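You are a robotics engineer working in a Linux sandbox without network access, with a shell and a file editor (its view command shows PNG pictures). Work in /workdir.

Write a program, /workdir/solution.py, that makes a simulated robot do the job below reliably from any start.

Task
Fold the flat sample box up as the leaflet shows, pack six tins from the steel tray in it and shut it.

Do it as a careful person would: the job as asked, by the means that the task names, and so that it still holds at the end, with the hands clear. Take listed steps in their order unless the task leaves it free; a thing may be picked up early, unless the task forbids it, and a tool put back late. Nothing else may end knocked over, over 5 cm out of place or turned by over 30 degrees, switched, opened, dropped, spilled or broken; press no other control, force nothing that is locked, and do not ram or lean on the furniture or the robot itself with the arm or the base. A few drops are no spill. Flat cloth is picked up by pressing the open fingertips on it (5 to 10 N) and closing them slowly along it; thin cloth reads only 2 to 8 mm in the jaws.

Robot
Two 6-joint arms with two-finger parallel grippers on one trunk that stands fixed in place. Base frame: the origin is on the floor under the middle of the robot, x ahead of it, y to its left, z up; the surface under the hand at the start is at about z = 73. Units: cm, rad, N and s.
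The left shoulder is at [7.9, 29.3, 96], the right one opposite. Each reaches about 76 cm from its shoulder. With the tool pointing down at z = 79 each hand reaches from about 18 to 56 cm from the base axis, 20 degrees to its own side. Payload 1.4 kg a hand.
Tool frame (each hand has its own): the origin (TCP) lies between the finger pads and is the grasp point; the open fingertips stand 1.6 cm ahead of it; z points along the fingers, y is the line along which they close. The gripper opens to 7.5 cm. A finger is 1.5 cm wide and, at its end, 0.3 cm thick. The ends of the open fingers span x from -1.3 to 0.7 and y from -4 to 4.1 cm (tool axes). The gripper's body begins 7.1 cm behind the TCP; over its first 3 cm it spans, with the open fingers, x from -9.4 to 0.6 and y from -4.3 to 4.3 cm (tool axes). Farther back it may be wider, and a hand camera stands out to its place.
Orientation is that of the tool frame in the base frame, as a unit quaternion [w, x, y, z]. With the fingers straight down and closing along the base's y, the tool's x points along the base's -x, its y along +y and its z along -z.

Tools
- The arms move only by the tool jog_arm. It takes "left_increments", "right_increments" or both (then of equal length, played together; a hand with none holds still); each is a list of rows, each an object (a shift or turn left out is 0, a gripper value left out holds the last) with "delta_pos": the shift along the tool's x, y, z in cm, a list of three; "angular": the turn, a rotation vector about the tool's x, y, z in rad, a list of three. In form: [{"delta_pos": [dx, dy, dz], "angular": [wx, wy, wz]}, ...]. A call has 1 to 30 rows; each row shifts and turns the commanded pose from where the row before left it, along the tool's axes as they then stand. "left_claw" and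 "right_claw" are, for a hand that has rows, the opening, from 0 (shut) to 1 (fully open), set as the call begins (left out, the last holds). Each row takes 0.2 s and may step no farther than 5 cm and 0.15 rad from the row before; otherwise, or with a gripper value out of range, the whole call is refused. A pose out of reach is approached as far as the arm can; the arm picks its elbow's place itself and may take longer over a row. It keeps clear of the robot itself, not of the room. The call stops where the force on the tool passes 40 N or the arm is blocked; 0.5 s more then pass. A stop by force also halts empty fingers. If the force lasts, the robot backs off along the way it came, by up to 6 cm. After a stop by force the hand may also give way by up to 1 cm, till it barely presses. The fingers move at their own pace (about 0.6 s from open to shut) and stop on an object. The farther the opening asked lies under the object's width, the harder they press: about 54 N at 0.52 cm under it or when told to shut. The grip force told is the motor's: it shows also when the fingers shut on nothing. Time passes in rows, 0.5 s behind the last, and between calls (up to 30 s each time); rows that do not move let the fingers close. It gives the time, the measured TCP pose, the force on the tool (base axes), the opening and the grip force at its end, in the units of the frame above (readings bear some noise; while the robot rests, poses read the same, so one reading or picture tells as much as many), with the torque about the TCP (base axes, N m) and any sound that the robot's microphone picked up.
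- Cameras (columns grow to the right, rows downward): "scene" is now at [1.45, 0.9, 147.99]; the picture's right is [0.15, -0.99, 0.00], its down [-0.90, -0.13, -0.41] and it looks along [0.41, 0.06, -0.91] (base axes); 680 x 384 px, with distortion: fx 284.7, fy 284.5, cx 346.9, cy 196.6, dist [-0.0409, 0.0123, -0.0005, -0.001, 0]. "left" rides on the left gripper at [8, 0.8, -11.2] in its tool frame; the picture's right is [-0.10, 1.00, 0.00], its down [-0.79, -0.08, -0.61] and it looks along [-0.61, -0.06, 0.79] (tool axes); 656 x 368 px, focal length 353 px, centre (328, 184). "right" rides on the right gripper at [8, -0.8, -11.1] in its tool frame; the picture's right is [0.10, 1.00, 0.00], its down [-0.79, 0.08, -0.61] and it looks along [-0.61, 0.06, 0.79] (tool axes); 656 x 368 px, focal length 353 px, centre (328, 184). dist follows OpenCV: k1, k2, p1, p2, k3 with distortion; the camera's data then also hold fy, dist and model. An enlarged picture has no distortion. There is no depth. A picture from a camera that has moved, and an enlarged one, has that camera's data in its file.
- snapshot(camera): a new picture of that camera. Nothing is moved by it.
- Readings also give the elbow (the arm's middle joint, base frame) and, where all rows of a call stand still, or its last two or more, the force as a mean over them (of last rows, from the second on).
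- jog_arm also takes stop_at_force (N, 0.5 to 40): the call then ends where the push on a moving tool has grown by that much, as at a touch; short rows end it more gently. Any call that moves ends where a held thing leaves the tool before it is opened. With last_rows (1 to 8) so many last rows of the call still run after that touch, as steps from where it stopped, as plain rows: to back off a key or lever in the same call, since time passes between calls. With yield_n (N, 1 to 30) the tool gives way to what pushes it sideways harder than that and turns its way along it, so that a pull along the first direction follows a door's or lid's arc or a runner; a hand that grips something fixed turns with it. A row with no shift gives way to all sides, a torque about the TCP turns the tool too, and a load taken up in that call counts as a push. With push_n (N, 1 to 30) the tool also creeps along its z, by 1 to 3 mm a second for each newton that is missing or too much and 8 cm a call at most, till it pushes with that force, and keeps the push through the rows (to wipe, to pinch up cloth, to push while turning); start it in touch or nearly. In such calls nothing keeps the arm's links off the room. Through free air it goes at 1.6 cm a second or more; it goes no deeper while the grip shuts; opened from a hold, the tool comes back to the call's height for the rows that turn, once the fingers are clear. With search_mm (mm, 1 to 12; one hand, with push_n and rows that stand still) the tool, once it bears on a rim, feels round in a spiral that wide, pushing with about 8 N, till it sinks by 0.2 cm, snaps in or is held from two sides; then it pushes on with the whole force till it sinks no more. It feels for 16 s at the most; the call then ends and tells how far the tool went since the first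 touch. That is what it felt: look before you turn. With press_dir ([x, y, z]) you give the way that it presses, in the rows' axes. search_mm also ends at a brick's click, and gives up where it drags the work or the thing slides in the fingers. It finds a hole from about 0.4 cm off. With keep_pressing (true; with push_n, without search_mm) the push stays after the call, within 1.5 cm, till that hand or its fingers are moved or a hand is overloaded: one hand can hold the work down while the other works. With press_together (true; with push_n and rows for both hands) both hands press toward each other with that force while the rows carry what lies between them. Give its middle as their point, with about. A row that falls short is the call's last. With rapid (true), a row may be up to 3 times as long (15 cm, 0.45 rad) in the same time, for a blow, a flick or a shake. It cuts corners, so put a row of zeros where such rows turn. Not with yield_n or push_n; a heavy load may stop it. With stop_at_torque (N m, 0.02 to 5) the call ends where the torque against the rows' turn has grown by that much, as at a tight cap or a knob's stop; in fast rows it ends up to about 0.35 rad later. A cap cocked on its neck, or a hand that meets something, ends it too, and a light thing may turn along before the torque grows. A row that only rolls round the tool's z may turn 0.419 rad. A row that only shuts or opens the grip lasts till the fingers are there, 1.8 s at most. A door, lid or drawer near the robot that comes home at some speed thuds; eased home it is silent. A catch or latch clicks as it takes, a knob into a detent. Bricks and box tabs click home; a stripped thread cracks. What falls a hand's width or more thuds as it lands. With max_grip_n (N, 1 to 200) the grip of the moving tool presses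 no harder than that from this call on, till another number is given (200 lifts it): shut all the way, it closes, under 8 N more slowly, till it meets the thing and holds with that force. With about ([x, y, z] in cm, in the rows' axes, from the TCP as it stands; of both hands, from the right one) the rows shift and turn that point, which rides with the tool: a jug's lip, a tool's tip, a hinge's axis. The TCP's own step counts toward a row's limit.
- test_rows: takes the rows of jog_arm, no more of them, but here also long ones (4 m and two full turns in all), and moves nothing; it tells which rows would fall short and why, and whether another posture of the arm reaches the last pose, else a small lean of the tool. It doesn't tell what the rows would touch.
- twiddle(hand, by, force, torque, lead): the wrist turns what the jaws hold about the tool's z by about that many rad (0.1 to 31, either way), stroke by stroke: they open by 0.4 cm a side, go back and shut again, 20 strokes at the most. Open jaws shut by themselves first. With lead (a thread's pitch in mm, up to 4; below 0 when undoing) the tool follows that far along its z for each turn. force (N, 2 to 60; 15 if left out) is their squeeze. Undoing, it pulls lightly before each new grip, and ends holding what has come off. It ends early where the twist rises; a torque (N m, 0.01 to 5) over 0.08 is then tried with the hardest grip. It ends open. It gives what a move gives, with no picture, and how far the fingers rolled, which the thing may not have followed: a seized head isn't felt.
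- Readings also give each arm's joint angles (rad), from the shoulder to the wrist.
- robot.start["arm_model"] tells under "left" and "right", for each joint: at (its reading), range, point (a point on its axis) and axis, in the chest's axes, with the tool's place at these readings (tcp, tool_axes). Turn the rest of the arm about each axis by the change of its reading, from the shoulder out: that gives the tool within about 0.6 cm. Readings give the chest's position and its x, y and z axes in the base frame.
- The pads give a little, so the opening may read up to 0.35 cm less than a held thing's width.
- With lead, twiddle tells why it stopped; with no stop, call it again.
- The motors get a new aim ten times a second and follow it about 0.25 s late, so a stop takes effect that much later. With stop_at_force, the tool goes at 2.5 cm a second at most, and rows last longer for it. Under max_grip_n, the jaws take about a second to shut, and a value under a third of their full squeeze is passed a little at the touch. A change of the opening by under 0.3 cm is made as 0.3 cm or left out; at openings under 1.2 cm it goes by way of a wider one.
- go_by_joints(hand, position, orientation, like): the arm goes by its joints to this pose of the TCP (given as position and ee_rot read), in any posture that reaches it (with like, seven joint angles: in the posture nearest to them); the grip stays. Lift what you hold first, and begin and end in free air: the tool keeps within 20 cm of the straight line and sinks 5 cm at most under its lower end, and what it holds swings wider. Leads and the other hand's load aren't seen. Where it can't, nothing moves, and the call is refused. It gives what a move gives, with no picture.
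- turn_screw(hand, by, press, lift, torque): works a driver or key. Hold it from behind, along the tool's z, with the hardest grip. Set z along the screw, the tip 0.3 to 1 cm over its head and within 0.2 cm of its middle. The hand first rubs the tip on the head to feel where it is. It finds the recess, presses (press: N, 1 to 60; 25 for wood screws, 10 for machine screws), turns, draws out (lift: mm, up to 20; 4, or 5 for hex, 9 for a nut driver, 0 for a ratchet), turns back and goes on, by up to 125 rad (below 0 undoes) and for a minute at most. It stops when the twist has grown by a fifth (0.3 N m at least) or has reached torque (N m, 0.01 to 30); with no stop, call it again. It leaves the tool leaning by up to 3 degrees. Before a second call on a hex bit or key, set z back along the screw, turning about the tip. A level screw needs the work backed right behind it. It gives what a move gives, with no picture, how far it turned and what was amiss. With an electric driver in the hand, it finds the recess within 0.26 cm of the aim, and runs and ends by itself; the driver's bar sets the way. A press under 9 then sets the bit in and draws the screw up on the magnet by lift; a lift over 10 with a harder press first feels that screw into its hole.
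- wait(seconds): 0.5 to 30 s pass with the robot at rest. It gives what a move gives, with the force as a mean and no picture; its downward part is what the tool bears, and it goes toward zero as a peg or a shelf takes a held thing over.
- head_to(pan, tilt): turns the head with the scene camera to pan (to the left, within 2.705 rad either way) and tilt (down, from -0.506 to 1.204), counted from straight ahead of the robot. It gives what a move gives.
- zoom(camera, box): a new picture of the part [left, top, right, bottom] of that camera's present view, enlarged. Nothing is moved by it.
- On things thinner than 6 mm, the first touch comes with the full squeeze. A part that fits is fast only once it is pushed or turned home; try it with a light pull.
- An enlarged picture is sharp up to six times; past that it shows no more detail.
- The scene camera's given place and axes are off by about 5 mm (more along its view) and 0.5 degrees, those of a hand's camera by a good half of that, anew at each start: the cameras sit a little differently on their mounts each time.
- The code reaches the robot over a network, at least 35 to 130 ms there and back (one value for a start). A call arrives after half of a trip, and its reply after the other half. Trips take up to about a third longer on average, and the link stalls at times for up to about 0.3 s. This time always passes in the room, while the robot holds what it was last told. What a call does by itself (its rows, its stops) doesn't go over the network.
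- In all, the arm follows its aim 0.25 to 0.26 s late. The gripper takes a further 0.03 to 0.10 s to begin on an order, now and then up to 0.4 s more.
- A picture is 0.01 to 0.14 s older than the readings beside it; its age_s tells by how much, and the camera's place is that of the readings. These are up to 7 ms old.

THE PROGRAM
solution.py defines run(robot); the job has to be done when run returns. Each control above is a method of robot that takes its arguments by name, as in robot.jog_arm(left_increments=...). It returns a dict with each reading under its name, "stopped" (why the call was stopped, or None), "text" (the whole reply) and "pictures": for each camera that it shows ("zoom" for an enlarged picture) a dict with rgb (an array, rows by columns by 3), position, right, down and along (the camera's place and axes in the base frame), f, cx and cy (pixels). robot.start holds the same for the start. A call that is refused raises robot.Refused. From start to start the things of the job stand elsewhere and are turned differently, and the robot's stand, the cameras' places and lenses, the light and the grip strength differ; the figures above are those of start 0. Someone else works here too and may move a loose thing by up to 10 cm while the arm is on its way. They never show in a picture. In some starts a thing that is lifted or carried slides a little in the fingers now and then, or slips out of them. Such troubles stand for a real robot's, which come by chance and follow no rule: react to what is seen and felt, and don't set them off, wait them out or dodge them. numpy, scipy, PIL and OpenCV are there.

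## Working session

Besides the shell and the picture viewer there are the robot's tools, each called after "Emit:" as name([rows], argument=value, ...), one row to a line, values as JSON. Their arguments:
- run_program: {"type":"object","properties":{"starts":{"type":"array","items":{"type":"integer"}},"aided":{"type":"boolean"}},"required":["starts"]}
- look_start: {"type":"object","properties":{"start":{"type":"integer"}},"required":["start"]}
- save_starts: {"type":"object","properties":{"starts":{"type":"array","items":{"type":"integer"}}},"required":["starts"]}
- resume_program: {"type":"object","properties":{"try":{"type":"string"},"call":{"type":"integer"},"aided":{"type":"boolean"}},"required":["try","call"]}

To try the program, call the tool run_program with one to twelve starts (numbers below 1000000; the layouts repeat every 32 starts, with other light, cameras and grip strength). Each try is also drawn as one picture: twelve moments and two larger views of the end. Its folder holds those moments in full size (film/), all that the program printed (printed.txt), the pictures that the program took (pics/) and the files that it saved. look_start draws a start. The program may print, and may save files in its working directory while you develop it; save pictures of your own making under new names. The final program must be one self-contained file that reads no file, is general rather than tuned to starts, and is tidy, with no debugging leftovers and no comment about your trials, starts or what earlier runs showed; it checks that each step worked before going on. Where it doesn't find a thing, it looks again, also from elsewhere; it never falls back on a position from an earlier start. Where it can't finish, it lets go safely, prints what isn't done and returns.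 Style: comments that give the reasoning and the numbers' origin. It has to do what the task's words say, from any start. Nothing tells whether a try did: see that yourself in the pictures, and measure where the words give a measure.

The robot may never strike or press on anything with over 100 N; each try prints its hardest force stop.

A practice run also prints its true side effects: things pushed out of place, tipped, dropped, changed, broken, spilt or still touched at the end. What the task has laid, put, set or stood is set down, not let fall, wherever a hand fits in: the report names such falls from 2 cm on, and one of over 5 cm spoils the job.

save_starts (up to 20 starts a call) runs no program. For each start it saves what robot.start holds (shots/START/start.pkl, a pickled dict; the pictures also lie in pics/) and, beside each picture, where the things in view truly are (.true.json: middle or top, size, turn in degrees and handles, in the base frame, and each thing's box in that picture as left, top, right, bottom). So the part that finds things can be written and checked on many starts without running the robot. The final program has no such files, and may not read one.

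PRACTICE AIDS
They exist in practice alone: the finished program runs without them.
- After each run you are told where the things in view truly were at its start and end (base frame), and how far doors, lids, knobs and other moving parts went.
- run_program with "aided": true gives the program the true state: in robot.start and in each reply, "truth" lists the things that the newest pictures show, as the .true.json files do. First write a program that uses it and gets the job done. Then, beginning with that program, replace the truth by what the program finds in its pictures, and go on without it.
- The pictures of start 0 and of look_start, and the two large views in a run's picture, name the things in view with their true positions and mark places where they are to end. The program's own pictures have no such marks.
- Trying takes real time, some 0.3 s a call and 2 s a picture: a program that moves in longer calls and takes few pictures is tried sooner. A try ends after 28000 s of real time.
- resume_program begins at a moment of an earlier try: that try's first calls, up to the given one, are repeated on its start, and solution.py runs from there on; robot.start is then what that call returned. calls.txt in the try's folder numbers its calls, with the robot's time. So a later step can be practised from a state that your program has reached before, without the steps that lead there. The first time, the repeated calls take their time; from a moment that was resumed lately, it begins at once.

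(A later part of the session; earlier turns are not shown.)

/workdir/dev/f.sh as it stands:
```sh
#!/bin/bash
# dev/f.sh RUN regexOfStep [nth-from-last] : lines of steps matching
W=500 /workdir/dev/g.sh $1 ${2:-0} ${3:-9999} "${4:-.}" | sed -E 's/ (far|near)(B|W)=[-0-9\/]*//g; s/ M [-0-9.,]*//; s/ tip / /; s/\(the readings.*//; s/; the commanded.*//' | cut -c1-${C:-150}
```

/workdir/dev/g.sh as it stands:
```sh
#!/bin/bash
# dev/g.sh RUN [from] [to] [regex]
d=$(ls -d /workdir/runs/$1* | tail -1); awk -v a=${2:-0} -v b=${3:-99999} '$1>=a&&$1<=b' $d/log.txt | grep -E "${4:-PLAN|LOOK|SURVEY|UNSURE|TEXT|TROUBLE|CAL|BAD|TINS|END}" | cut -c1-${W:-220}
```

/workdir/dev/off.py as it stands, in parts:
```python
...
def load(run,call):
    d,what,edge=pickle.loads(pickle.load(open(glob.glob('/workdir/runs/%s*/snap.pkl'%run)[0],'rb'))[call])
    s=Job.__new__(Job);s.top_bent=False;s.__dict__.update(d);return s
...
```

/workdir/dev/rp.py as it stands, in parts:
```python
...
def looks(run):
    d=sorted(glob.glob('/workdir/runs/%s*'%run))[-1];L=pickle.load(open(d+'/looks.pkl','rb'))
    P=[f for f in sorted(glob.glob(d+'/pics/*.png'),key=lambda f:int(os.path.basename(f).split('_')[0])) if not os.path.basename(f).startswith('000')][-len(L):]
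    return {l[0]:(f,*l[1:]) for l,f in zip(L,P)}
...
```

```bash
cd /workdir; W=170 dev/g.sh 065_start14 354 400 . | cut -c1-130; echo;  W=170 dev/g.sh 065_start14 335 354 . | cut -c1-130; echo; W=170 dev/g.sh 065_start20 350 384 . | cut -c1-130
```

```text
354 LOOK l 33/35 w6/214 s31 r2 box 41.2,-20.5,10.1 41.0,-20.6,10.0 front=89/90 rim=74/70 inner=105/107 far=90 farF=89/90 farB=85 n
354 STEP locking the tabs t=547 real=1648
354 PLAN right | at 0,7,7 z 0.0,0.0,-1.0
355 l tip -0.7,59.6,24.4 z 0.01,0.00,-1.00 e 0.1,0.0,-0.0 F 5,2,2 M 0.00,0.01,0.06 w 7.47 0
356 r tip -0.0,7.4,8.3 z 0.00,0.00,-1.00 e -0.0,0.2,-0.1 F -6,-1,0 M 0.08,-0.01,0.09 w 0.0 35
357 check r 44/47 w2/323 s40 box 41.2,-20.5,10.3 41.0,-20.6,10.0 front=88/90 rim=74/70 inner=105/107 far=89/90 farF=89/90 farB=85 
358 r tip 0.0,7.3,5.9 z -0.00,0.00,-1.00 e 0.0,0.1,-0.0 F 1,1,2 M -0.00,0.04,0.03 w 0.0 35
359 r tip 0.1,7.4,5.3 z 0.00,0.00,-1.00 e 0.0,0.1,0.0 F -1,0,3 M 0.03,0.03,-0.02 w 0.0 35
360 r tip 0.1,7.4,5.2 z 0.00,0.00,-1.00 e -0.0,0.1,0.3 F -0,-0,7 M 0.02,-0.02,0.01 w 0.0 35
361 r tip 0.0,7.3,5.1 z -0.00,-0.00,-1.00 e -0.4,0.3,0.5 F 0,0,12 M 0.07,-0.09,0.02 w 0.0 35
362 r tip 0.1,7.3,5.1 z 0.00,-0.00,-1.00 e -0.8,0.4,1.0 F 1,0,21 M 0.02,-0.17,-0.01 w 0.0 35
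363 r tip -0.0,7.3,4.9 z -0.00,-0.01,-1.00 e -1.2,0.5,1.4 F -2,1,28 M 0.01,-0.29,0.01 w 0.0 35
364 r tip -0.3,7.2,4.6 z -0.01,-0.01,-1.00 e -1.7,0.6,1.6 F -1,0,31 M 0.07,-0.32,-0.02 w 0.0 35
365 r tip -0.0,7.3,8.0 z -0.00,-0.00,-1.00 e -0.1,0.1,-0.3 F 0,0,-4 M 0.02,-0.02,0.01 w 0.0 35
367 r tip -13.7,-23.4,24.2 z -0.01,-0.01,-1.00 e -0.1,0.0,-0.2 F 0,0,-3 M -0.04,-0.04,-0.07 w 0.0 35
368 UNSURE 47/48 w3/322 s44 r47 box 41.2,-20.5,10.3 41.0,-20.6,10.0 front=88 rim=74 inner=105 far=89 farF=89 farB=85/82 near=89/90
369 SURVEY  210/219 w16/733 s195 r191 box 41.2,-20.6,9.9 41.0,-20.6,10.0 front=91 rim=74 inner=105 far=90 farF=89 farB=83/82 near=
371 TINS 6 edge 29.8 tray 53,22,171 stand ['66,-42,95,11'] loose 6 packed []
371 STEP locking the tabs t=566 real=1707
371 PLAN right | at 5,7,7 z -0.0,-0.0,-1.0
372 r tip 5.3,7.3,8.4 z -0.00,-0.00,-1.00 e -0.1,0.0,0.0 F -4,-2,-0 M 0.04,0.06,0.08 w 0.0 35
373 check r 46/47 w3/225 s43 box 41.3,-20.5,10.0 41.0,-20.6,10.0 front=91/90 rim=74/70 inner=105/106 far=90/90 farF=89 farB=83/82 
374 r tip 5.4,7.4,6.0 z 0.01,0.00,-1.00 e -0.0,0.2,0.1 F -0,0,2 M 0.01,0.03,0.04 w 0.0 35
375 r tip 5.2,7.3,5.2 z -0.00,-0.00,-1.00 e -0.1,0.1,0.0 F -7,-2,3 M 0.05,-0.04,0.04 w 0.0 35
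376 r tip 5.3,7.3,5.1 z -0.00,-0.00,-1.00 e -0.1,0.1,0.4 F 6,1,10 M 0.02,-0.02,-0.02 w 0.0 35
377 r tip 5.3,7.3,5.1 z 0.00,-0.00,-1.00 e -0.5,0.3,0.5 F -5,-2,8 M 0.04,-0.07,0.02 w 0.0 35
378 r tip 5.3,7.3,5.0 z -0.00,-0.00,-1.00 e -0.8,0.3,1.0 F -1,0,18 M -0.01,-0.11,-0.02 w 0.0 36
379 r tip 5.3,7.2,4.8 z -0.00,-0.00,-1.00 e -1.2,0.4,1.6 F -2,0,25 M 0.02,-0.19,-0.01 w 0.0 34
380 r tip 5.0,7.1,4.6 z -0.01,-0.01,-1.00 e -1.7,0.5,1.9 F 1,1,30 M 0.01,-0.11,0.03 w 0.0 35
381 r tip 5.3,7.3,8.1 z -0.00,-0.00,-1.00 e -0.1,0.1,-0.4 F 7,1,-2 M -0.01,-0.04,-0.01 w 0.0 35
383 r tip -13.4,-23.5,24.2 z -0.00,-0.01,-1.00 e 0.1,-0.0,-0.2 F 6,-3,3 M -0.05,0.02,-0.08 w 0.0 35
384 UNSURE 46/47 w2/225 s44 r46 box 41.3,-20.5,10.0 41.0,-20.6,10.0 front=91 rim=74 inner=105 far=90 farF=89 farB=83/82 near=89/90
385 SURVEY  211/226 w13/729 s196 r196 box 41.2,-20.6,9.9 41.0,-20.6,10.0 front=91 rim=87 inner=92 far=90 farF=89 farB=83/82 near=8
387 TINS 6 edge 29.8 tray 53,22,171 stand ['66,-42,95,11'] loose 6 packed []
387 STEP locking the tabs t=582 real=1757
387 PLAN right | at -5,7,7 z -0.0,-0.0,-1.0
388 r tip -5.3,7.4,8.5 z -0.00,0.01,-1.00 e -0.1,0.1,0.0 F -3,-2,2 M 0.02,0.03,0.04 w 0.0 35
389 check r 75/82 w15/378 s62 box 41.4,-20.5,10.0 41.0,-20.6,10.0 front=90/90 rim=87/70 inner=92/106 far=89/90 farF=89 farB=84 nea
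390 r tip -5.3,7.4,5.9 z 0.00,0.01,-1.00 e -0.1,0.2,-0.0 F -1,0,2 M 0.04,0.04,0.04 w 0.0 35
391 r tip -5.3,7.4,5.2 z 0.00,0.01,-1.00 e -0.0,0.2,-0.0 F 3,1,5 M 0.04,0.00,0.02 w 0.0 35
392 r tip -5.3,7.4,5.2 z 0.00,0.01,-1.00 e -0.0,0.1,0.2 F 3,0,8 M -0.05,-0.07,0.03 w 0.0 35
393 r tip -5.2,7.4,5.1 z 0.00,0.00,-1.00 e -0.5,0.3,0.4 F -4,-1,12 M 0.02,-0.16,0.00 w 0.0 35
394 r tip -5.3,7.4,5.1 z 0.00,-0.00,-1.00 e -0.9,0.4,0.8 F -1,1,19 M 0.05,-0.19,0.02 w 0.0 35
395 r tip -5.3,7.3,5.0 z -0.00,-0.00,-1.00 e -1.3,0.5,1.1 F 0,0,29 M 0.06,-0.19,0.07 w 0.0 35
396 r tip -5.5,7.2,4.7 z -0.01,-0.01,-1.00 e -1.8,0.6,1.3 F -2,0,30 M 0.03,-0.33,-0.03 w 0.0 35
397 r tip -5.3,7.4,8.1 z -0.00,0.00,-1.00 e -0.0,0.1,-0.3 F -0,-0,-2 M 0.04,-0.07,-0.03 w 0.0 35
398 LOOK r 69/76 w15/367 s59 box 41.4,-20.5,10.1 41.0,-20.6,10.0 front=89/90 rim=87/70 inner=92/106 far=88/90 farF=89 farB=84/82 n
398 STEP folding the far wing in t=596 real=1789
398 PLAN far wing right along -19.5 flip 1 skew 0 back 3.0 top 52
399 r tip 10.0,-19.5,1.6 z -0.03,-0.00,-1.00 e 0.1,0.0,0.0 F -5,3,0 M 0.00,0.02,0.06 w 7.5 0
400 check r 47/50 w0/181 s44 box 41.3,-20.3,10.6 41.0,-20.6,10.0 front=89 rim=87 inner=92 far=88/90 farF=89 farB=84/82 near=89 nea

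335 l tip 0.0,8.4,5.6 z 0.21,-0.66,-0.73 e 0.1,-0.0,0.2 F -4,6,3 M -0.09,-0.06,-0.03 w 5.58 0
336 l tip -0.0,7.8,5.1 z 0.21,-0.64,-0.74 e 0.1,-0.2,0.5 F -2,5,3 M -0.12,0.01,-0.03 w 5.28 0
337 l tip -0.0,7.0,4.8 z 0.20,-0.58,-0.79 e 0.2,-0.7,1.0 F -3,6,4 M -0.14,-0.04,0.04 w 5.0 1
338 l tip 0.1,6.5,4.1 z 0.21,-0.51,-0.83 e 0.2,-1.3,1.5 F -2,5,6 M -0.20,0.08,-0.01 w 4.4 1
339 l tip 0.1,6.7,3.8 z 0.21,-0.50,-0.84 e 0.4,-1.7,1.7 F -3,4,7 M -0.23,0.07,0.02 w 4.42 2
340 l tip -0.2,6.8,3.1 z 0.20,-0.36,-0.91 e 0.3,-1.7,1.7 F -3,4,8 M -0.21,0.04,-0.04 w 3.58 1
341 l tip 0.1,7.6,2.3 z 0.22,-0.10,-0.97 e 0.4,-1.7,0.9 F -5,6,5 M -0.15,-0.06,0.05 w 1.95 9
342 l tip 0.1,7.2,2.6 z 0.22,-0.12,-0.97 e 0.1,-0.1,0.0 F -6,9,-3 M -0.40,-0.07,-0.03 w 1.82 44
343 l tip 0.2,7.3,2.7 z 0.22,-0.39,-0.89 e 0.2,-0.0,0.2 F 4,-10,2 M 1.38,0.00,-0.16 w 1.85 49
344 l tip -0.1,7.5,2.8 z 0.20,-0.11,-0.97 e -0.0,0.2,0.2 F -5,10,0 M -0.15,-0.04,0.03 w 1.15 50
345 l tip 0.0,7.3,3.0 z 0.22,-0.40,-0.89 e 0.1,-0.1,0.4 F 4,-6,6 M 1.31,0.27,-0.22 w 1.73 46
346 l tip 0.0,7.6,2.9 z 0.22,-0.11,-0.97 e 0.0,0.3,0.2 F 4,-8,3 M 1.13,0.18,-0.12 w 1.0 49
347 l tip -0.0,7.3,2.9 z 0.21,-0.39,-0.90 e 0.1,-0.0,0.4 F -1,1,4 M 0.31,-0.17,-0.03 w 1.8 11
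348 l tip -0.0,7.6,2.9 z 0.21,-0.11,-0.97 e -0.0,0.3,0.3 F -5,8,2 M 0.51,0.01,-0.07 w 1.02 47
349 l tip -0.0,7.3,3.0 z 0.21,-0.40,-0.89 e 0.0,-0.0,0.4 F 4,-5,6 M 0.53,0.04,-0.06 w 1.8 12
350 l tip -0.2,7.6,2.9 z 0.21,-0.11,-0.97 e -0.1,0.3,0.3 F 4,-6,5 M 0.73,0.06,-0.10 w 1.02 46
351 r tip -1.9,-4.5,3.1 z 0.24,0.09,-0.97 e -0.1,0.0,-0.2 F 1,-0,-3 M -0.02,-0.07,0.02 w 0.0 35
352 l tip -0.0,7.5,2.5 z 0.22,-0.11,-0.97 e -0.0,0.2,-0.0 F 3,-6,-0 M 0.09,-0.04,-0.07 w 7.47 0
353 l tip -0.9,7.9,7.4 z 0.22,-0.12,-0.97 e 0.1,-0.0,-0.0 F 5,-9,-0 M -0.03,-0.02,-0.03 w 7.47 0
354 LOOK l 33/35 w6/214 s31 r2 box 41.2,-20.5,10.1 41.0,-20.6,10.0 front=89/90 rim=74/70 inner=105/107 far=90 farF=89/90 farB=85 n
354 STEP locking the tabs t=547 real=1648
354 PLAN right | at 0,7,7 z 0.0,0.0,-1.0

350 l tip -0.1,10.5,6.0 z 0.37,-0.62,-0.69 e -0.1,-0.1,0.1 F -1,2,2 M -0.01,0.02,-0.08 w 5.54 0
351 l tip -0.0,8.7,5.7 z 0.38,-0.62,-0.69 e -0.2,0.1,0.1 F -2,5,3 M -0.07,-0.01,-0.04 w 5.54 0
352 l tip 0.0,7.7,5.2 z 0.37,-0.61,-0.70 e -0.1,-0.2,0.4 F -4,7,4 M -0.07,-0.10,-0.07 w 5.54 1
353 l tip 0.1,7.0,4.9 z 0.37,-0.55,-0.75 e 0.0,-0.9,0.9 F -3,6,4 M -0.19,-0.03,-0.03 w 4.96 1
354 l tip 0.2,6.5,4.2 z 0.38,-0.48,-0.79 e 0.3,-1.5,1.3 F -3,5,6 M -0.22,0.01,-0.02 w 4.48 1
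355 l tip 0.2,6.8,3.9 z 0.38,-0.47,-0.80 e 0.5,-1.8,1.5 F 2,-3,6 M -0.16,0.07,-0.00 w 4.49 1
356 l tip 0.1,6.6,3.4 z 0.37,-0.35,-0.86 e 0.6,-2.1,1.7 F -3,4,9 M -0.29,0.03,-0.02 w 3.74 2
357 l tip 0.1,6.6,2.9 z 0.38,-0.34,-0.86 e 0.7,-2.1,1.6 F -2,3,8 M -0.25,0.04,-0.08 w 3.74 2
358 l tip 0.2,7.0,2.6 z 0.39,-0.12,-0.92 e 1.0,-2.6,1.1 F -0,-2,7 M -0.17,0.01,0.05 w 1.99 12
359 l tip 0.3,6.7,2.8 z 0.39,-0.13,-0.91 e 0.3,-0.6,0.2 F 2,-4,2 M -0.45,-0.10,-0.01 w 1.82 52
360 l tip 0.2,7.0,3.0 z 0.39,-0.38,-0.84 e 0.2,-0.3,0.3 F -0,-3,2 M 1.52,0.27,-0.05 w 1.91 59
361 l tip 0.2,7.0,3.0 z 0.39,-0.12,-0.91 e 0.2,-0.3,0.4 F 3,-5,5 M 0.03,-0.02,-0.12 w 1.19 56
362 l tip 0.1,7.1,3.1 z 0.39,-0.38,-0.84 e 0.1,-0.2,0.5 F 0,-5,7 M 1.56,0.34,0.08 w 1.78 60
363 l tip 0.4,7.1,3.0 z 0.40,-0.12,-0.91 e 0.3,-0.2,0.5 F -3,2,4 M 1.20,0.07,-0.03 w 1.06 55
364 l tip 0.2,7.1,3.0 z 0.39,-0.38,-0.84 e 0.1,-0.3,0.4 F -4,5,5 M 0.35,-0.32,-0.03 w 1.93 16
365 l tip 0.2,7.0,3.1 z 0.39,-0.13,-0.91 e 0.2,-0.3,0.5 F -1,4,4 M 0.43,0.03,-0.10 w 1.13 59
366 l tip 0.1,7.0,3.2 z 0.39,-0.38,-0.84 e 0.1,-0.2,0.5 F 2,-6,10 M 1.62,0.42,-0.05 w 1.73 57
367 l tip 0.2,7.1,3.2 z 0.40,-0.12,-0.91 e 0.2,-0.2,0.5 F -2,2,5 M 1.23,0.41,-0.03 w 1.06 56
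368 r tip 1.0,-4.4,3.5 z 0.24,0.11,-0.96 e -0.1,0.3,-0.1 F -2,-1,-2 M 0.06,-0.11,-0.01 w 0.0 5
369 l tip 0.1,7.5,2.9 z 0.39,-0.10,-0.91 e 0.1,0.2,0.3 F 3,-5,-1 M 0.03,0.04,0.02 w 7.5 0
370 l tip -2.1,7.8,7.0 z 0.37,-0.12,-0.92 e -0.2,-0.1,-0.3 F 1,-0,-2 M -0.04,0.00,-0.03 w 7.5 0
371 LOOK l 20/20 w3/251 s20 r-4 box 42.7,-20.7,5.2 42.9,-20.4,7.0 front=89/90 rim=74/76 inner=105/103 far=89/90 farF=89 farB=79/78
371 STEP locking the tabs t=574 real=1702
371 PLAN right | at 0,7,7 z -0.0,-0.0,-1.0
372 l tip -7.3,59.8,24.2 z 0.01,0.00,-1.00 e 0.1,0.1,-0.2 F 6,1,2 M 0.05,-0.01,0.02 w 7.5 0
373 r tip -0.0,7.4,8.5 z 0.00,0.01,-1.00 e -0.0,0.2,0.2 F -7,-1,1 M 0.08,-0.03,0.02 w 0.0 4
374 check r 42/43 w1/278 s40 box 42.2,-20.6,6.5 42.9,-20.4,7.0 front=89/90 rim=74/76 inner=105/103 far=90/90 farF=89/90 farB=79/78
375 r tip -0.1,7.4,6.1 z 0.00,0.01,-1.00 e -0.1,0.2,0.2 F -0,-0,2 M -0.04,0.07,-0.03 w 0.0 4
376 r tip 0.0,7.4,5.6 z 0.01,0.01,-1.00 e -0.0,0.2,0.3 F 1,-0,4 M 0.01,0.03,-0.02 w 0.0 3
377 TEXT ['heard: click, click']
377 r tip 0.0,7.4,5.4 z 0.00,0.01,-1.00 e -0.1,0.2,0.6 F 2,-1,7 M -0.05,0.10,-0.01 w 0.0 4
378 r tip 0.0,7.3,5.4 z 0.00,0.00,-1.00 e -0.4,0.2,0.8 F -5,-1,11 M -0.10,-0.02,-0.02 w 0.0 5
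379 r tip -0.0,7.2,5.2 z 0.00,-0.00,-1.00 e -0.8,0.3,1.2 F 2,1,20 M -0.03,0.25,0.05 w 0.0 4
380 r tip 0.0,7.1,5.0 z 0.01,-0.01,-1.00 e -1.1,0.3,1.6 F -2,-1,26 M -0.07,0.11,-0.01 w 0.0 5
381 r tip -0.2,7.1,4.8 z -0.00,-0.01,-1.00 e -1.6,0.5,1.8 F 1,1,31 M -0.10,0.28,0.01 w 0.0 5
382 r tip -0.0,7.4,8.2 z 0.00,0.00,-1.00 e -0.0,0.2,-0.1 F -2,-2,-2 M 0.00,-0.07,0.02 w 0.0 5
383 LOOK r 40/41 w1/287 s41 box 42.2,-20.4,6.9 42.9,-20.4,7.0 front=90/89 rim=85/92 inner=94/87 far=89/90 farF=89/90 farB=79 near=
383 STEP folding the far wing in t=588 real=1737
383 PLAN far wing right along -19.5 flip 1 skew 0 back 3.0 top 52
384 r tip 10.0,-19.3,1.8 z -0.03,0.00,-1.00 e 0.0,0.2,0.2 F -9,4,2 M -0.04,-0.06,0.04 w 7.5 0
```

```bash
cd /workdir; for a in "6 363 376" "30 378 390" "23 355 380" "0 474 484"; do set -- $a; echo == $1;  C=100 dev/f.sh 065_start$1 $2 $3 "l tip|TEXT" | sed -E 's/ e [-0-9.,]*//' ; done
```

```text
== 6
363 l 0.1,7.0,2.9 z 0.38,-0.27,-0.88 F -0,-1,5 w 3.69 1
364 l 0.1,7.3,2.6 z 0.38,0.00,-0.92 F -2,5,5 w 1.96 2
365 l 0.1,7.3,2.8 z 0.38,0.00,-0.92 F 0,-1,5 w 0.85 52
366 l 0.3,7.0,2.9 z 0.38,-0.28,-0.88 F 1,-4,5 w 1.58 14
367 l 0.2,7.3,2.7 z 0.37,-0.00,-0.93 F -2,5,4 w 0.85 44
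368 l 0.3,7.1,2.7 z 0.38,-0.28,-0.88 F 1,-4,5 w 1.62 12
369 l 0.2,7.4,2.6 z 0.37,0.00,-0.93 F -4,8,2 w 0.86 40
370 l 0.3,7.1,2.7 z 0.38,-0.28,-0.88 F 2,-6,3 w 1.6 15
371 l 0.2,7.3,2.6 z 0.38,0.00,-0.92 F -5,9,2 w 0.86 49
372 l 0.2,7.1,2.6 z 0.38,-0.28,-0.88 F 1,-5,3 w 1.64 13
373 l 0.2,7.3,2.6 z 0.37,0.01,-0.93 F -4,10,2 w 0.85 45
375 l 0.3,7.2,2.5 z 0.38,0.00,-0.93 F -3,7,0 w 7.51 0
376 l -1.7,7.2,6.7 z 0.37,0.00,-0.93 F 0,-0,-3 w 7.51 0
== 30
378 l 0.3,6.3,3.0 z 0.22,-0.16,-0.96 F -2,0,19 w 2.6 26
379 l 0.2,6.7,2.5 z 0.22,-0.14,-0.97 F 3,-8,-3 w 1.12 53
380 l 0.1,7.1,2.8 z 0.22,-0.39,-0.89 F 4,-14,-2 w 1.9 53
381 l 0.2,7.1,2.8 z 0.22,-0.12,-0.97 F -2,4,-2 w 0.99 53
382 l 0.0,7.2,2.9 z 0.22,-0.39,-0.89 F 2,-8,-1 w 1.95 15
383 l 0.0,7.1,2.9 z 0.22,-0.11,-0.97 F 4,-11,2 w 1.01 52
384 l 0.1,7.2,2.9 z 0.22,-0.38,-0.90 F -2,-2,4 w 1.87 15
385 l 0.1,7.1,3.0 z 0.22,-0.11,-0.97 F 3,-12,2 w 1.01 50
386 l 0.0,7.3,2.9 z 0.22,-0.39,-0.90 F -1,-6,4 w 1.9 12
387 l 0.1,7.1,3.0 z 0.22,-0.11,-0.97 F -3,6,3 w 1.01 46
389 l 0.1,7.1,2.8 z 0.21,-0.12,-0.97 F -2,6,1 w 7.46 0
390 l -0.9,7.7,7.5 z 0.21,-0.13,-0.97 F 3,-10,-1 w 7.46 0
== 23
355 l 0.1,8.4,5.4 z 0.38,-0.62,-0.69 F 3,-4,-1 w 5.6 0
356 l -0.1,8.0,5.2 z 0.37,-0.61,-0.70 F -3,7,2 w 5.3 0
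357 l 0.0,7.1,5.0 z 0.37,-0.56,-0.75 F -2,6,5 w 5.02 0
358 l 0.2,6.5,4.3 z 0.39,-0.48,-0.79 F -3,4,5 w 4.52 1
359 l 0.2,6.8,4.0 z 0.38,-0.47,-0.80 F -2,-1,5 w 4.54 1
360 l -0.1,6.7,3.4 z 0.37,-0.35,-0.86 F -3,8,14 w 3.65 3
361 l -0.0,8.5,5.4 z 0.37,-0.62,-0.69 F 4,-5,-3 w 5.55 0
362 l -0.1,7.9,5.3 z 0.37,-0.61,-0.70 F 1,2,2 w 5.55 0
363 l -0.0,7.1,4.9 z 0.37,-0.55,-0.75 F -3,5,4 w 4.96 0
364 l 0.2,6.4,4.1 z 0.38,-0.48,-0.79 F -3,4,6 w 4.39 0
365 l 0.2,6.6,4.0 z 0.38,-0.48,-0.79 F -0,-1,4 w 4.39 2
366 l 0.1,6.7,3.4 z 0.38,-0.34,-0.86 F -1,1,10 w 3.63 2
367 l 0.1,6.6,3.1 z 0.38,-0.34,-0.86 F -3,5,12 w 3.65 3
368 l 0.2,7.3,2.2 z 0.39,-0.12,-0.92 F -3,4,5 w 2.11 4
369 l 0.1,6.9,2.5 z 0.39,-0.12,-0.91 F -5,10,-0 w 1.92 53
370 l 0.3,7.2,2.5 z 0.40,-0.37,-0.84 F 1,-4,2 w 1.98 54
371 l 0.1,7.2,2.7 z 0.38,-0.13,-0.91 F 3,-5,4 w 1.27 53
372 l 0.3,7.3,2.6 z 0.40,-0.37,-0.84 F -2,-4,6 w 1.9 49
373 l 0.2,7.4,2.7 z 0.39,-0.11,-0.91 F -3,7,4 w 1.14 54
374 l 0.2,7.3,2.9 z 0.40,-0.38,-0.84 F 3,-7,6 w 1.84 54
375 l 0.2,7.4,2.7 z 0.40,-0.11,-0.91 F -3,8,4 w 1.06 50
376 l 0.1,7.3,2.6 z 0.39,-0.38,-0.84 F 2,-4,6 w 2.01 14
377 l 0.1,7.4,2.8 z 0.39,-0.12,-0.91 F 5,-8,6 w 1.16 54
379 l -0.1,7.6,2.2 z 0.38,-0.11,-0.92 F 3,-5,-0 w 7.49 0
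380 l -2.0,7.8,6.8 z 0.38,-0.12,-0.92 F 4,-8,-1 w 7.49 0
== 0
474 l 0.1,7.3,2.4 z 0.39,0.00,-0.92 F -2,5,5 w 1.99 2
475 l 0.3,7.3,2.7 z 0.38,0.00,-0.92 F -5,9,1 w 0.84 54
476 l 0.3,7.2,2.8 z 0.39,-0.28,-0.88 F 2,-5,1 w 1.61 15
477 l 0.1,7.2,2.7 z 0.38,-0.01,-0.93 F 4,-7,4 w 0.84 49
478 l 0.3,7.2,2.7 z 0.39,-0.28,-0.88 F 1,-3,3 w 1.57 15
479 l 0.2,7.4,2.6 z 0.38,-0.00,-0.92 F -6,11,2 w 0.88 53
480 l 0.2,7.2,2.6 z 0.39,-0.28,-0.88 F 3,-7,1 w 1.61 15
481 TEXT ['heard: click, click']
481 l 0.2,7.4,2.6 z 0.38,-0.00,-0.93 F 0,-0,2 w 0.88 54
483 l 0.1,7.4,2.5 z 0.38,0.00,-0.93 F -3,7,1 w 7.49 0
484 l -1.9,7.4,6.7 z 0.37,0.00,-0.93 F 1,-0,-1 w 7.49 0
```

```bash
cd /workdir; cat > dev/tabs.py <<'EOF'
import pickle,sys,glob,numpy as np
for run in sys.argv[1:]:
    L=pickle.load(open(glob.glob('/workdir/runs/%s*/looks.pkl'%run)[0],'rb'));last=None;print(run)
    for n,cam,pic,st,T in L:
        a=T.get('a',{})
        if all(k in a for k in('front','rim','inner')):
            f,r,i=a['front'],a['rim'],a['inner']
            if (r+i>150 or last and last[1]+last[2]>150) and (last is None or max(abs(np.subtract(last,(f,r,i))))>0.25):
                c=np.radians(np.cumsum([f,r,i]));l=np.array([4.9,.68,4.96]);print('  ',n,f,r,i,'sum %.1f tab v %.2f z %.2f'%(f+r+i,7.66+l@np.cos(c),l@np.sin(c)),{k[:6]:a[k] for k in('near','far','near front ear','far front ear') if k in a})
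            last=(f,r,i)
EOF
python3 dev/tabs.py 065_start6 065_start14 065_start30 065_start23 065_start20 065_start0; sed -n 1,60p dev/src/b_card.py
```

```text
065_start6
   377 89.8 69.6 108.8 sum 268.2 tab v 6.88 z 0.18 {'near': 88.3, 'near f': 89.6}
   391 89.8 69.8 108.2 sum 267.8 tab v 6.85 z 0.18 {'near': 88.3, 'far': 88.3, 'near f': 89.6, 'far fr': 89.6}
   408 89.7 69.9 107.7 sum 267.3 tab v 6.81 z 0.18 {'near': 88.3, 'far': 88.3}
   426 89.7 70.0 107.2 sum 266.9 tab v 6.78 z 0.18 {'near': 88.3, 'far': 88.3, 'near f': 89.6}
   558 51.4 42.2 65.8 sum 159.4 tab v 6.03 z 6.25 {'near': 82.9, 'far': 82.9}
   830 -0.0 59.1 102.1 sum 161.2 tab v 8.21 z 2.18 {'near f': 86.0, 'far fr': 87.9}
065_start14
   354 89.7 70.0 106.9 sum 266.6 tab v 6.75 z 0.18 {'near': 90.0, 'near f': 89.6, 'far fr': 89.6}
   366 89.6 70.2 106.3 sum 266.1 tab v 6.72 z 0.19 {'near': 89.8, 'far': 90.0, 'near f': 89.6, 'far fr': 89.6}
   382 89.5 70.3 105.9 sum 265.7 tab v 6.69 z 0.19 {'near': 89.6, 'far': 89.8}
   398 89.5 70.3 105.5 sum 265.3 tab v 6.66 z 0.19 {'near': 89.4, 'far': 89.6, 'near f': 89.6}
   525 50.9 50.0 64.1 sum 165.0 tab v 5.83 z 5.75 {'near': 84.5, 'far': 84.7, 'near f': 84.2}
065_start30
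   391 89.8 69.7 108.3 sum 267.8 tab v 6.85 z 0.18 {'near f': 89.6, 'far fr': 89.6}
   402 89.7 70.0 107.8 sum 267.5 tab v 6.83 z 0.18 {'near': 88.5, 'far': 88.4, 'near f': 89.6, 'far fr': 89.6}
   426 89.7 70.1 107.4 sum 267.2 tab v 6.81 z 0.18 {'near': 88.3, 'far': 88.4}
   449 89.6 70.1 107.0 sum 266.7 tab v 6.77 z 0.18 {'near': 88.3, 'far': 88.4, 'near f': 89.6}
   603 49.0 48.7 62.8 sum 160.5 tab v 6.11 z 6.03 {'near': 81.7, 'near f': 83.2, 'far fr': 81.1}
065_start23
   381 89.3 71.1 102.9 sum 263.3 tab v 6.50 z 0.20 {'near': 89.7, 'near f': 89.6}
   393 89.2 72.0 101.0 sum 262.2 tab v 6.41 z 0.20 {'near': 89.6, 'far': 89.7, 'near f': 89.6, 'far fr': 89.6}
   409 89.1 73.0 99.0 sum 261.1 tab v 6.32 z 0.21 {'near': 89.4, 'far': 89.5}
   421 89.0 74.0 97.3 sum 260.3 tab v 6.26 z 0.21 {'near': 89.2, 'far': 89.3, 'near f': 89.5}
   553 50.2 52.1 61.5 sum 163.8 tab v 5.89 z 5.81 {'near': 83.9, 'far': 84.4, 'near f': 84.8}
065_start20
   371 89.6 75.5 103.4 sum 268.5 tab v 6.91 z 0.12 {'far': 90.1, 'near f': 89.6}
   383 89.4 92.4 86.7 sum 268.5 tab v 6.90 z -0.08 {'near': 89.7, 'far': 90.0, 'near f': 89.6, 'far fr': 89.6}
   741 90.4 91.9 87.3 sum 269.6 tab v 6.91 z -0.09 {'near': 89.5, 'far': 89.7}
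   751 89.4 91.9 87.2 sum 268.5 tab v 6.90 z -0.07 {}
   768 89.4 91.5 87.7 sum 268.6 tab v 6.91 z -0.07 {'far': 89.6, 'near f': 89.6}
065_start0
   485 89.5 80.2 98.8 sum 268.5 tab v 6.90 z 0.06 {'near': 88.8, 'near f': 89.6}
   498 89.4 90.0 89.2 sum 268.6 tab v 6.91 z -0.05 {'near': 89.3, 'far': 89.3, 'near f': 89.6, 'far fr': 89.6}
   655 89.4 89.7 89.4 sum 268.5 tab v 6.90 z -0.05 {'near': 89.2, 'far': 89.2, 'near f': 89.6}
   877 89.4 88.4 90.8 sum 268.6 tab v 6.91 z -0.03 {'far': 89.5, 'near f': 89.6}


# ---------------------------------------------------------------- the card
# Box frame: the origin is under the middle of the floor panel, v (its y) runs
# toward the front wall, u (its x) toward the "far" side, z up. The net was
# measured in rectified, enlarged pictures of the flat box (cm).
CARD = 0.3
SIDE_U, SIDE_TOP = 9.65, 14.62
EAR_V, WALL_V = 7.33, 7.66
RIM_V, INNER_V, INNER_END = 12.56, 13.24, 17.9
WING_U, FLAP_V, FLAP_END = 9.21, -26.9, -31.1
TIN_RADIUS, TIN_HEIGHT = 2.3, 2.2


class Slab:
    """A convex outline between two heights."""

    def __init__(self, outline, low, high):
        self.outline, self.low, self.high = np.array(outline, float), low, high
        self.ends = np.roll(self.outline, -1, axis=0)
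        along = unit(self.ends - self.outline)
        area = np.sum(self.outline[:, 0] * self.ends[:, 1] - self.outline[:, 1] * self.ends[:, 0])
        self.normals = np.sign(area) * np.column_stack([along[:, 1], -along[:, 0]])
        self.offsets = np.sum(self.outline * self.normals, 1)

    def outside(self, points):
        """How far points lie outside the outline."""
        return (points[..., :2] @ self.normals.T - self.offsets).max(-1)

    def distance(self, points):
        side, over = self.outside(points), np.maximum(self.low - points[..., 2], points[..., 2] - self.high)
        return np.where((side > 0) & (over > 0), np.hypot(side, over), np.maximum(side, over))


class Drum(Slab):
    """The body of a tin that stands upright."""

    def __init__(self, middle):
        self.middle, self.low, self.high = middle, middle[2] - TIN_HEIGHT / 2, middle[2] + TIN_HEIGHT / 2

    def outside(self, points):
        return np.linalg.norm(points[..., :2] - self.middle[:2], axis=-1) - TIN_RADIUS

    def corners(self):
        return np.array([self.middle + rot(Z * angle) @ [TIN_RADIUS + 0.2, 0, z * TIN_HEIGHT / 2]
                         for angle in rad(np.arange(0, 360, 30)) for z in (1, -1)])


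class Panel(Slab):
    """A rigid piece of the net, hinged to its parent along a crease."""

    def __init__(self, parent, pivot, outward, outline, creases):
        super().__init__(outline, 0, CARD)
        self.parent = parent
        self.pivot = np.array([*pivot, CARD / 2])
        self.outward = np.array([*outward, 0.0])
        self.axis = np.cross(self.outward, Z)  # a positive turn lifts the panel
        self.cuts = [cut for i, cut in enumerate(zip(self.outline, self.ends, self.normals)) if i not in creases]
```

```bash
cd /workdir; dev/f.sh 065_start9 300 9999 "LOOK|SURVEY|PLAN|TROUB" | sed -E 's/ box [-0-9.,]* [-0-9.,]*//; s/ far=.*//' | head -24; echo; C=120 dev/f.sh 065_start9 346 360
```

```text
306 SURVEY  280/281 w27/918 s268 r247
308 PLAN rim right along -2.7 flip 1 skew 0 back 1.8 top 41
323 LOOK r 50/50 w3/271 s50 rim=3/0
323 PLAN rim right along -2.7 flip 1 skew 0 back 1.8 top 44
336 LOOK r 49/49 w4/267 s49 rim=7/6 inner=3/4
336 PLAN rim right along -2.7 flip 1 skew 0 back 1.9 top 52
349 LOOK r 49/49 w3/266 s50 rim=12/11 inner=5/5
349 PLAN left m0.1 z 0.0,-0.7,-0.7 | at -2,-5,2 z 0.0,-0.0,-1.0
366 LOOK l 81/83 w2/271 s78 r2 rim=12/11 inner=5/5
366 PLAN left m0.2 z 0.0,-0.7,-0.7 | at -2,-5,2 z 0.0,-0.0,-1.0
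376 LOOK l 82/84 w2/269 s79 r1 rim=12/11 inner=5/6
376 PLAN left m0.4 z 0.0,-0.7,-0.7 | at -2,-5,2 z 0.0,-0.0,-1.0
386 LOOK l 82/83 w2/269 s80 r4 rim=12/11 inner=5/6
386 PLAN left m0.3 z 0.0,-0.7,-0.7 | at -2,-5,2 z 0.0,-0.0,-1.0
396 LOOK l 84/84 w4/268 s81 r5 rim=12/11 inner=5/6
396 PLAN left m0.4 z 0.0,-0.7,-0.7 | at -2,-5,2 z 0.0,-0.0,-1.0
406 LOOK l 84/85 w2/272 s82 r5 rim=12/11 inner=5/6
406 PLAN left m0.4 z 0.0,-0.7,-0.7 | at -2,-5,2 z 0.0,-0.0,-1.0
416 LOOK l 82/85 w2/267 s78 r6 rim=12/11 inner=5/6
416 PLAN left m0.4 z 0.0,-0.7,-0.7 | at -2,-5,2 z 0.0,-0.0,-1.0
426 LOOK l 84/85 w3/270 s81 r4 rim=12/11 inner=5/6
426 PLAN left m0.4 z 0.0,-0.7,-0.7 | at -2,-5,2 z 0.0,-0.0,-1.0
436 LOOK l 84/85 w1/270 s82 r6 rim=13/11 inner=5/6
436 PLAN left m0.4 z 0.0,-0.7,-0.7 | at -2,-5,2 z 0.0,-0.0,-1.0

346 r -2.6,13.0,1.5 z 0.01,0.49,-0.87 e -0.7,1.7,2.1 F 1,2,22 w 6.48 8
347 r -2.6,13.9,1.8 z 0.01,0.45,-0.89 e -0.2,0.5,0.6 F 3,1,6 w 7.44 0
348 r -2.6,14.3,7.1 z 0.00,0.07,-1.00 e 0.0,-0.1,-0.4 F -1,-1,-2 w 7.46 0
349 LOOK r 49/49 w3/266 s50 box 41.7,-21.5,11.1 40.3,-22.0,11.0 rim=12/11 inner=5/5 far=82/82 farF=80/79 near=84/83 near
349 STEP doubling the front wall t=512 real=1479
349 PLAN left m0.1 z 0.0,-0.7,-0.7 | at -2,-5,2 z 0.0,-0.0,-1.0
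350 r -2.6,-5.2,3.5 z 0.01,-0.00,-1.00 e -0.1,-0.3,0.1 F 4,-2,-2 w 4.25 0
351 check r 62/64 w4/332 s58 box 41.6,-21.8,11.0 40.3,-22.0,11.0 rim=12 inner=5 far=83/82 farF=80 near=83/83 nearF=82/81
352 r -2.3,-4.9,1.1 z 0.01,-0.00,-1.00 e 0.1,-0.1,0.2 F -4,1,1 w 2.52 0
353 r -2.4,-5.1,0.3 z 0.01,-0.00,-1.00 e 0.0,-0.3,0.1 F 0,0,0 w 0.74 0
354 r -2.3,-5.1,0.1 z 0.01,-0.00,-1.00 e 0.1,-0.3,0.2 F -2,1,1 w 0.0 0
355 r -2.3,-5.2,-0.1 z 0.01,-0.00,-1.00 e 0.1,-0.3,0.3 F -0,-0,6 w 0.0 0
356 r -2.4,-5.2,-0.2 z 0.00,-0.01,-1.00 e -0.3,0.9,1.2 F 1,-1,26 w 0.0 0
357 l -0.2,20.8,5.4 z -0.00,-0.71,-0.71 e -0.2,0.2,0.4 F 1,-1,0 w 0.0 41
358 check l 70/75 w5/217 s63 box 41.5,-21.6,11.4 40.3,-22.0,11.0 rim=11/11 inner=5/5 far=82/82 farF=81 near=83/83 nearF=
359 l -0.4,18.4,0.9 z -0.01,-0.71,-0.71 e -0.4,0.3,0.3 F -1,2,2 w 0.0 41
360 l 0.1,15.5,3.6 z -0.00,-0.71,-0.71 e -0.3,0.3,0.1 F 4,-3,-4 w 0.0 41
```

```bash
cd /workdir; for n in 0 6 9 2 10 13 23; do grep -B4 "TEXT.*passed its limit" runs/065_start$n/log.txt | grep -v "^--" | sed -E 's/ tip / /; s/TEXT.*(row [0-9]+).*limit at ([0-9]+).*/STOP \1 \2/; s/^([0-9]+) (check|PLAN)(.*) box.*/\1 \2/' | tail -n +1 | awk -v n=$n '{print n": "$0}' | cut -c1-125 | awk 'NR%5!=1 && NR%5!=2' | head -24; done
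```

```text
0: 32 r -11.4,0.0,-0.0 z 0.04,0.01,-1.00 e -0.1,-0.0,0.1 F -6,1,12 M 0.01,-0.48,0.10 w 7.46 0
0: 33 r -12.1,0.1,-0.2 z 0.01,0.00,-1.00 e 1.8,-1.1,0.4 F 3,1,25 M 0.06,-0.24,-0.09 w 7.46 0
0: 34 STOP row 1 40
0: 52 r -11.8,-0.1,-0.2 z 0.02,0.00,-1.00 e 2.0,-1.2,0.6 F 4,2,25 M -0.06,0.01,-0.08 w 7.49 0
0: 53 r -11.9,-0.1,-0.2 z 0.01,0.00,-1.00 e 2.0,-1.2,0.6 F -1,0,22 M 0.02,-1.20,0.03 w 7.49 0
0: 54 STOP row 1 40
0: 70 r -12.4,-0.0,-0.1 z 0.01,0.00,-1.00 e 1.6,-1.1,0.4 F -1,0,24 M 0.06,-1.27,0.05 w 7.46 0
0: 71 r -12.5,-0.0,-0.2 z 0.01,0.00,-1.00 e 1.6,-1.1,0.3 F 0,-0,24 M 0.06,-1.27,0.08 w 7.46 0
0: 72 STOP row 1 40
0: 86 r -12.7,-0.0,-0.3 z 0.01,0.00,-1.00 e 1.6,-1.0,0.4 F 8,2,26 M -0.10,0.63,-0.19 w 7.42 0
0: 87 r -12.6,0.0,-0.2 z 0.01,0.00,-1.00 e 1.6,-1.0,0.4 F 1,0,22 M 0.01,-0.41,-0.13 w 7.42 0
0: 88 STOP row 1 40
0: 104 r -12.5,0.0,-0.1 z 0.01,0.01,-1.00 e 1.5,-1.1,0.4 F -2,1,23 M 0.03,-1.25,0.04 w 7.46 0
0: 105 r -12.7,0.0,-0.2 z 0.00,0.01,-1.00 e 1.4,-1.1,0.4 F -1,1,25 M 0.04,-1.31,0.08 w 7.46 0
0: 106 STOP row 1 40
0: 120 r -12.6,0.0,-0.2 z 0.02,0.00,-1.00 e 1.6,-1.1,0.5 F 8,-0,25 M 0.07,0.70,-0.18 w 7.42 0
0: 121 r -12.6,-0.0,-0.2 z 0.01,0.00,-1.00 e 1.6,-1.1,0.4 F 3,-0,23 M 0.01,-0.15,-0.04 w 7.46 0
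0: 122 STOP row 1 40
0: 511 r 9.7,-21.7,-0.6 z -0.05,-0.01,-1.00 e -1.2,1.4,1.8 F 2,-1,22 M 0.08,0.77,0.00 w 7.24 13
0: 512 r 8.1,-21.5,0.8 z 0.47,-0.01,-0.88 e 3.2,0.2,2.6 F -4,2,27 M -0.30,0.45,0.08 w 6.19 7
0: 513 STOP row 1 40
0: 540 r 8.2,-21.4,-0.1 z 0.03,-0.00,-1.00 e -0.5,-1.3,1.5 F -1,0,21 M -0.05,0.53,0.03 w 7.49 0
0: 541 r 6.9,-21.4,-0.2 z 0.03,-0.01,-1.00 e 0.1,-1.6,1.6 F -2,0,22 M -0.04,0.21,0.02 w 5.0 5
0: 542 STOP row 7 43
6: 33 r -11.8,0.1,-0.2 z 0.05,0.01,-1.00 e 1.8,-0.8,0.6 F 1,-1,23 M 0.00,-1.06,-0.03 w 7.51 0
6: 34 r -11.8,0.1,-0.2 z 0.06,0.01,-1.00 e 2.0,-0.7,0.7 F 0,-1,22 M 0.02,-1.02,0.05 w 7.51 1
6: 35 STOP row 1 40
6: 139 r 10.4,0.1,0.3 z 0.04,-0.01,-1.00 e -0.1,0.0,0.5 F -0,1,7 M 0.02,0.27,0.00 w 7.51 0
6: 140 r 10.4,0.0,0.0 z 0.03,-0.01,-1.00 e -0.4,-1.1,1.4 F -4,-0,21 M -0.08,0.56,0.00 w 7.51 0
6: 141 STOP row 1 40
9: 35 r -12.0,0.1,-0.1 z 0.02,0.01,-1.00 e 2.1,-1.3,0.5 F 0,-1,23 M -0.05,-0.77,0.19 w 7.44 0
9: 36 r -12.0,0.1,-0.1 z 0.02,0.01,-1.00 e 2.1,-1.3,0.5 F 2,1,22 M -0.05,-0.59,-0.03 w 7.44 0
9: 37 STOP row 1 40
9: 52 r -12.5,0.3,-0.1 z 0.02,0.02,-1.00 e 1.9,-1.1,0.4 F 5,-0,21 M -0.09,0.42,-0.05 w 7.42 0
9: 53 r -12.5,0.3,-0.1 z 0.02,0.02,-1.00 e 1.7,-1.1,0.4 F 3,1,23 M -0.19,-0.00,-0.12 w 7.42 0
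9: 54 STOP row 1 40
2: 58 r -11.5,-0.0,0.5 z -0.04,0.00,-1.00 e 1.1,-0.9,0.8 F 1,1,21 M -0.12,-0.86,0.01 w 7.5 0
2: 59 r -11.2,-0.0,0.4 z -0.03,0.00,-1.00 e 1.4,-0.9,0.7 F 2,1,21 M -0.08,-0.85,0.01 w 6.67 4
2: 60 STOP row 8 40
10: 29 r -11.9,0.0,0.2 z 0.02,0.01,-1.00 e 1.9,-1.1,0.8 F 3,-1,16 M -0.22,-0.02,-0.07 w 7.46 0
10: 30 r -11.9,-0.0,0.1 z 0.02,0.01,-1.00 e 2.0,-1.1,0.9 F -2,-0,26 M -0.02,-0.65,0.04 w 7.46 0
10: 31 STOP row 1 40
13: 160 r 7.6,-0.0,0.3 z 0.03,-0.00,-1.00 e 0.3,-1.3,1.5 F -1,-0,22 M -0.04,0.65,-0.06 w 5.03 0
13: 161 r 6.2,-0.1,1.2 z 0.61,-0.00,-0.79 e 5.1,-0.5,4.0 F -3,-0,27 M 0.04,0.57,0.01 w 4.95 0
13: 162 STOP row 2 40
23: 124 r 10.5,0.0,-0.1 z 0.03,0.00,-1.00 e -0.3,-1.1,1.3 F -3,1,22 M -0.11,0.80,-0.01 w 7.45 0
23: 125 r 10.4,0.1,-0.0 z 0.03,0.01,-1.00 e -0.5,-1.1,1.3 F 1,0,21 M -0.03,0.78,-0.06 w 6.69 4
23: 126 STOP row 2 40
```

```bash
cd /workdir; C=135 dev/f.sh 065_start30 480 570 "PLAN|LOOK|SURVEY|TEXT|check" | sed -E 's/ (front|rim|inner|far|near|farF|nearF)=[-0-9\/]*//g' ; W=400 dev/g.sh 065_start30 480 570 "LOOK|SURVEY|check" | grep -oE "^[0-9]+ [A-Za-z]+|nearW=[-0-9/]*" | paste -sd' '; grep -B4 -A2 "TEXT.*passed its limit" runs/065_start30/log.txt | sed -E 's/ tip / /; s/TEXT.*(row [0-9]+).*limit at ([0-9]+).*/STOP \1 \2/' | grep -v TROUB| cut -c1-125 | head -28
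```

```text
485 LOOK r 54/55 w2/278 s55 box 40.1,-23.6,9.5 40.8,-23.7,10.0
485 PLAN far wing right along -19.5 flip -1 skew 0 back 5.0 top 172
487 check r 55/56 w3/287 s52 box 40.1,-23.7,9.5 40.8,-23.7,10.0
500 LOOK r 52/57 w4/271 s44 r11 box 39.8,-23.5,9.4 40.5,-23.6,10.0
500 PLAN near wing right along -21.3 flip -1 skew 0 back 3.0 top 53
503 check r 49/51 w0/187 s45 box 39.7,-24.7,9.9 40.5,-23.6,10.0
512 LOOK r 50/53 w0/224 s50 r36 box 39.4,-24.6,10.3 40.3,-23.6,10.0
512 PLAN near wing right along -21.3 flip -1 skew -12 back 3.0 top 101
514 check r 53/54 w0/176 s51 box 39.5,-24.7,10.5 40.3,-23.6,10.0
522 LOOK r 53/57 w0/187 s52 r20 box 39.4,-24.7,10.2 40.2,-23.6,10.0
522 PLAN near wing right along -21.3 flip -1 skew 0 back 4.2 top 120
524 check r 53/55 w1/222 s50 box 39.3,-24.6,10.1 40.2,-23.6,10.0
533 LOOK r 53/55 w1/223 s53 box 39.2,-24.5,10.3 40.2,-23.6,10.0
533 PLAN near wing right along -19.5 flip -1 skew 0 back 4.6 top 172
535 check r 59/60 w0/239 s57 box 39.3,-24.5,10.4 40.2,-23.6,10.0
540 TEXT ['stopped in row 7 (right hand): the force on the tool passed its limit at 44 N 
547 SURVEY  212/219 w14/718 s199 r193 box 40.0,-22.9,9.9 40.8,-23.3,10.0
550 SURVEY  213/220 w14/788 s203 box 39.9,-23.0,10.0 40.8,-23.3,10.0
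554 SURVEY  211/223 w13/706 s198 box 40.4,-22.9,10.0 40.8,-23.3,10.0
556 PLAN near wing right along -19.5 flip -1 skew 0 back 4.6 top 172
558 check r 56/60 w0/267 s51 box 40.0,-24.1,9.6 40.8,-23.3,10.0
563 TEXT ['stopped in row 7 (right hand): the force on the tool passed its limit at 52 N 
564 TEXT ['stopped in row 2 (right hand): the force on the tool passed its limit at 40 N 
570 SURVEY  210/219 w26/708 s190 r147 box 41.8,-23.3,12.4 42.5,-23.7,12.0
485 LOOK 487 check 500 LOOK 503 check 512 LOOK nearW=20/20 514 check nearW=20/20 522 LOOK nearW=49/49 524 check nearW=49/49 533 LOOK nearW=57/56 535 check nearW=56/56 547 SURVEY nearW=57/56 550 SURVEY nearW=56/56 554 SURVEY nearW=57/56 558 check nearW=57/56 570 SURVEY nearW=58/58
536 r -8.7,-19.4,1.3 z -0.03,-0.00,-1.00 e -0.4,0.1,0.3 F 0,1,2 M 0.03,-0.03,-0.01 w 7.49 0
537 r -8.7,-19.4,0.8 z -0.03,0.00,-1.00 e -0.3,0.1,0.5 F -4,1,12 M -0.06,-0.27,-0.05 w 7.46 0
538 r -8.8,-19.6,0.7 z -0.04,-0.01,-1.00 e 1.3,0.7,1.0 F 0,0,21 M 0.09,-0.65,0.06 w 7.49 0
539 r -8.1,-19.5,0.6 z -0.06,-0.01,-1.00 e 0.6,1.1,1.1 F 0,-2,25 M 0.08,-0.49,-0.05 w 5.93 0
540 STOP row 7 44
540 r -6.6,-19.9,2.6 z -0.62,-0.01,-0.78 e 0.0,0.0,0.0 F 1,-1,1 M -0.38,-0.34,0.06 w 5.2 1
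--
559 r -8.2,-19.3,1.1 z -0.03,0.00,-1.00 e 0.2,0.2,0.1 F -1,0,2 M 0.06,0.05,0.03 w 7.46 0
560 r -8.1,-19.3,0.8 z -0.02,0.01,-1.00 e 0.2,0.2,0.5 F -5,1,12 M -0.09,-0.27,-0.07 w 7.46 0
561 r -8.4,-19.5,0.6 z -0.03,-0.01,-1.00 e 1.8,0.9,1.0 F 0,-0,20 M 0.16,-0.70,0.04 w 7.49 0
562 r -7.5,-19.4,0.7 z -0.05,-0.00,-1.00 e 1.3,1.1,1.2 F 0,0,25 M 0.05,-0.47,-0.04 w 5.95 1
563 STOP row 7 52
563 r -4.3,-20.6,2.1 z -0.56,-0.05,-0.83 e 0.0,0.0,0.0 F 6,-2,12 M -1.04,-1.92,0.07 w 5.02 1
564 STOP row 2 40
564 r -6.1,-20.3,3.1 z -0.59,-0.03,-0.80 e 0.0,0.0,0.0 F -1,1,-0 M -0.25,-0.35,0.08 w 7.23 0
565 r -8.0,-18.0,4.7 z -0.58,-0.04,-0.82 e -0.2,0.3,-0.2 F 7,-4,-3 M 0.04,0.03,0.05 w 7.18 0
--
582 r -7.9,-20.0,1.5 z -0.02,-0.20,-0.98 e 0.4,0.2,0.4 F -0,-0,2 M 0.02,-0.00,0.01 w 7.49 0
583 r -7.9,-20.0,0.9 z -0.02,-0.20,-0.98 e 0.4,0.2,0.5 F -2,2,9 M 0.10,-0.14,0.02 w 7.46 0
584 r -8.3,-20.0,0.8 z -0.04,-0.21,-0.98 e 2.5,-0.4,1.1 F 2,-0,18 M 0.20,-0.59,0.09 w 7.49 0
585 r -7.5,-19.9,0.7 z -0.05,-0.20,-0.98 e 1.9,-0.2,1.2 F -1,-0,20 M 0.25,-0.57,0.06 w 5.95 0
586 STOP row 7 55
586 r 5.1,-26.6,4.1 z -0.30,-0.62,-0.72 e 0.0,0.0,0.0 F -8,6,23 M -1.27,-4.06,0.21 w 5.2 0
```

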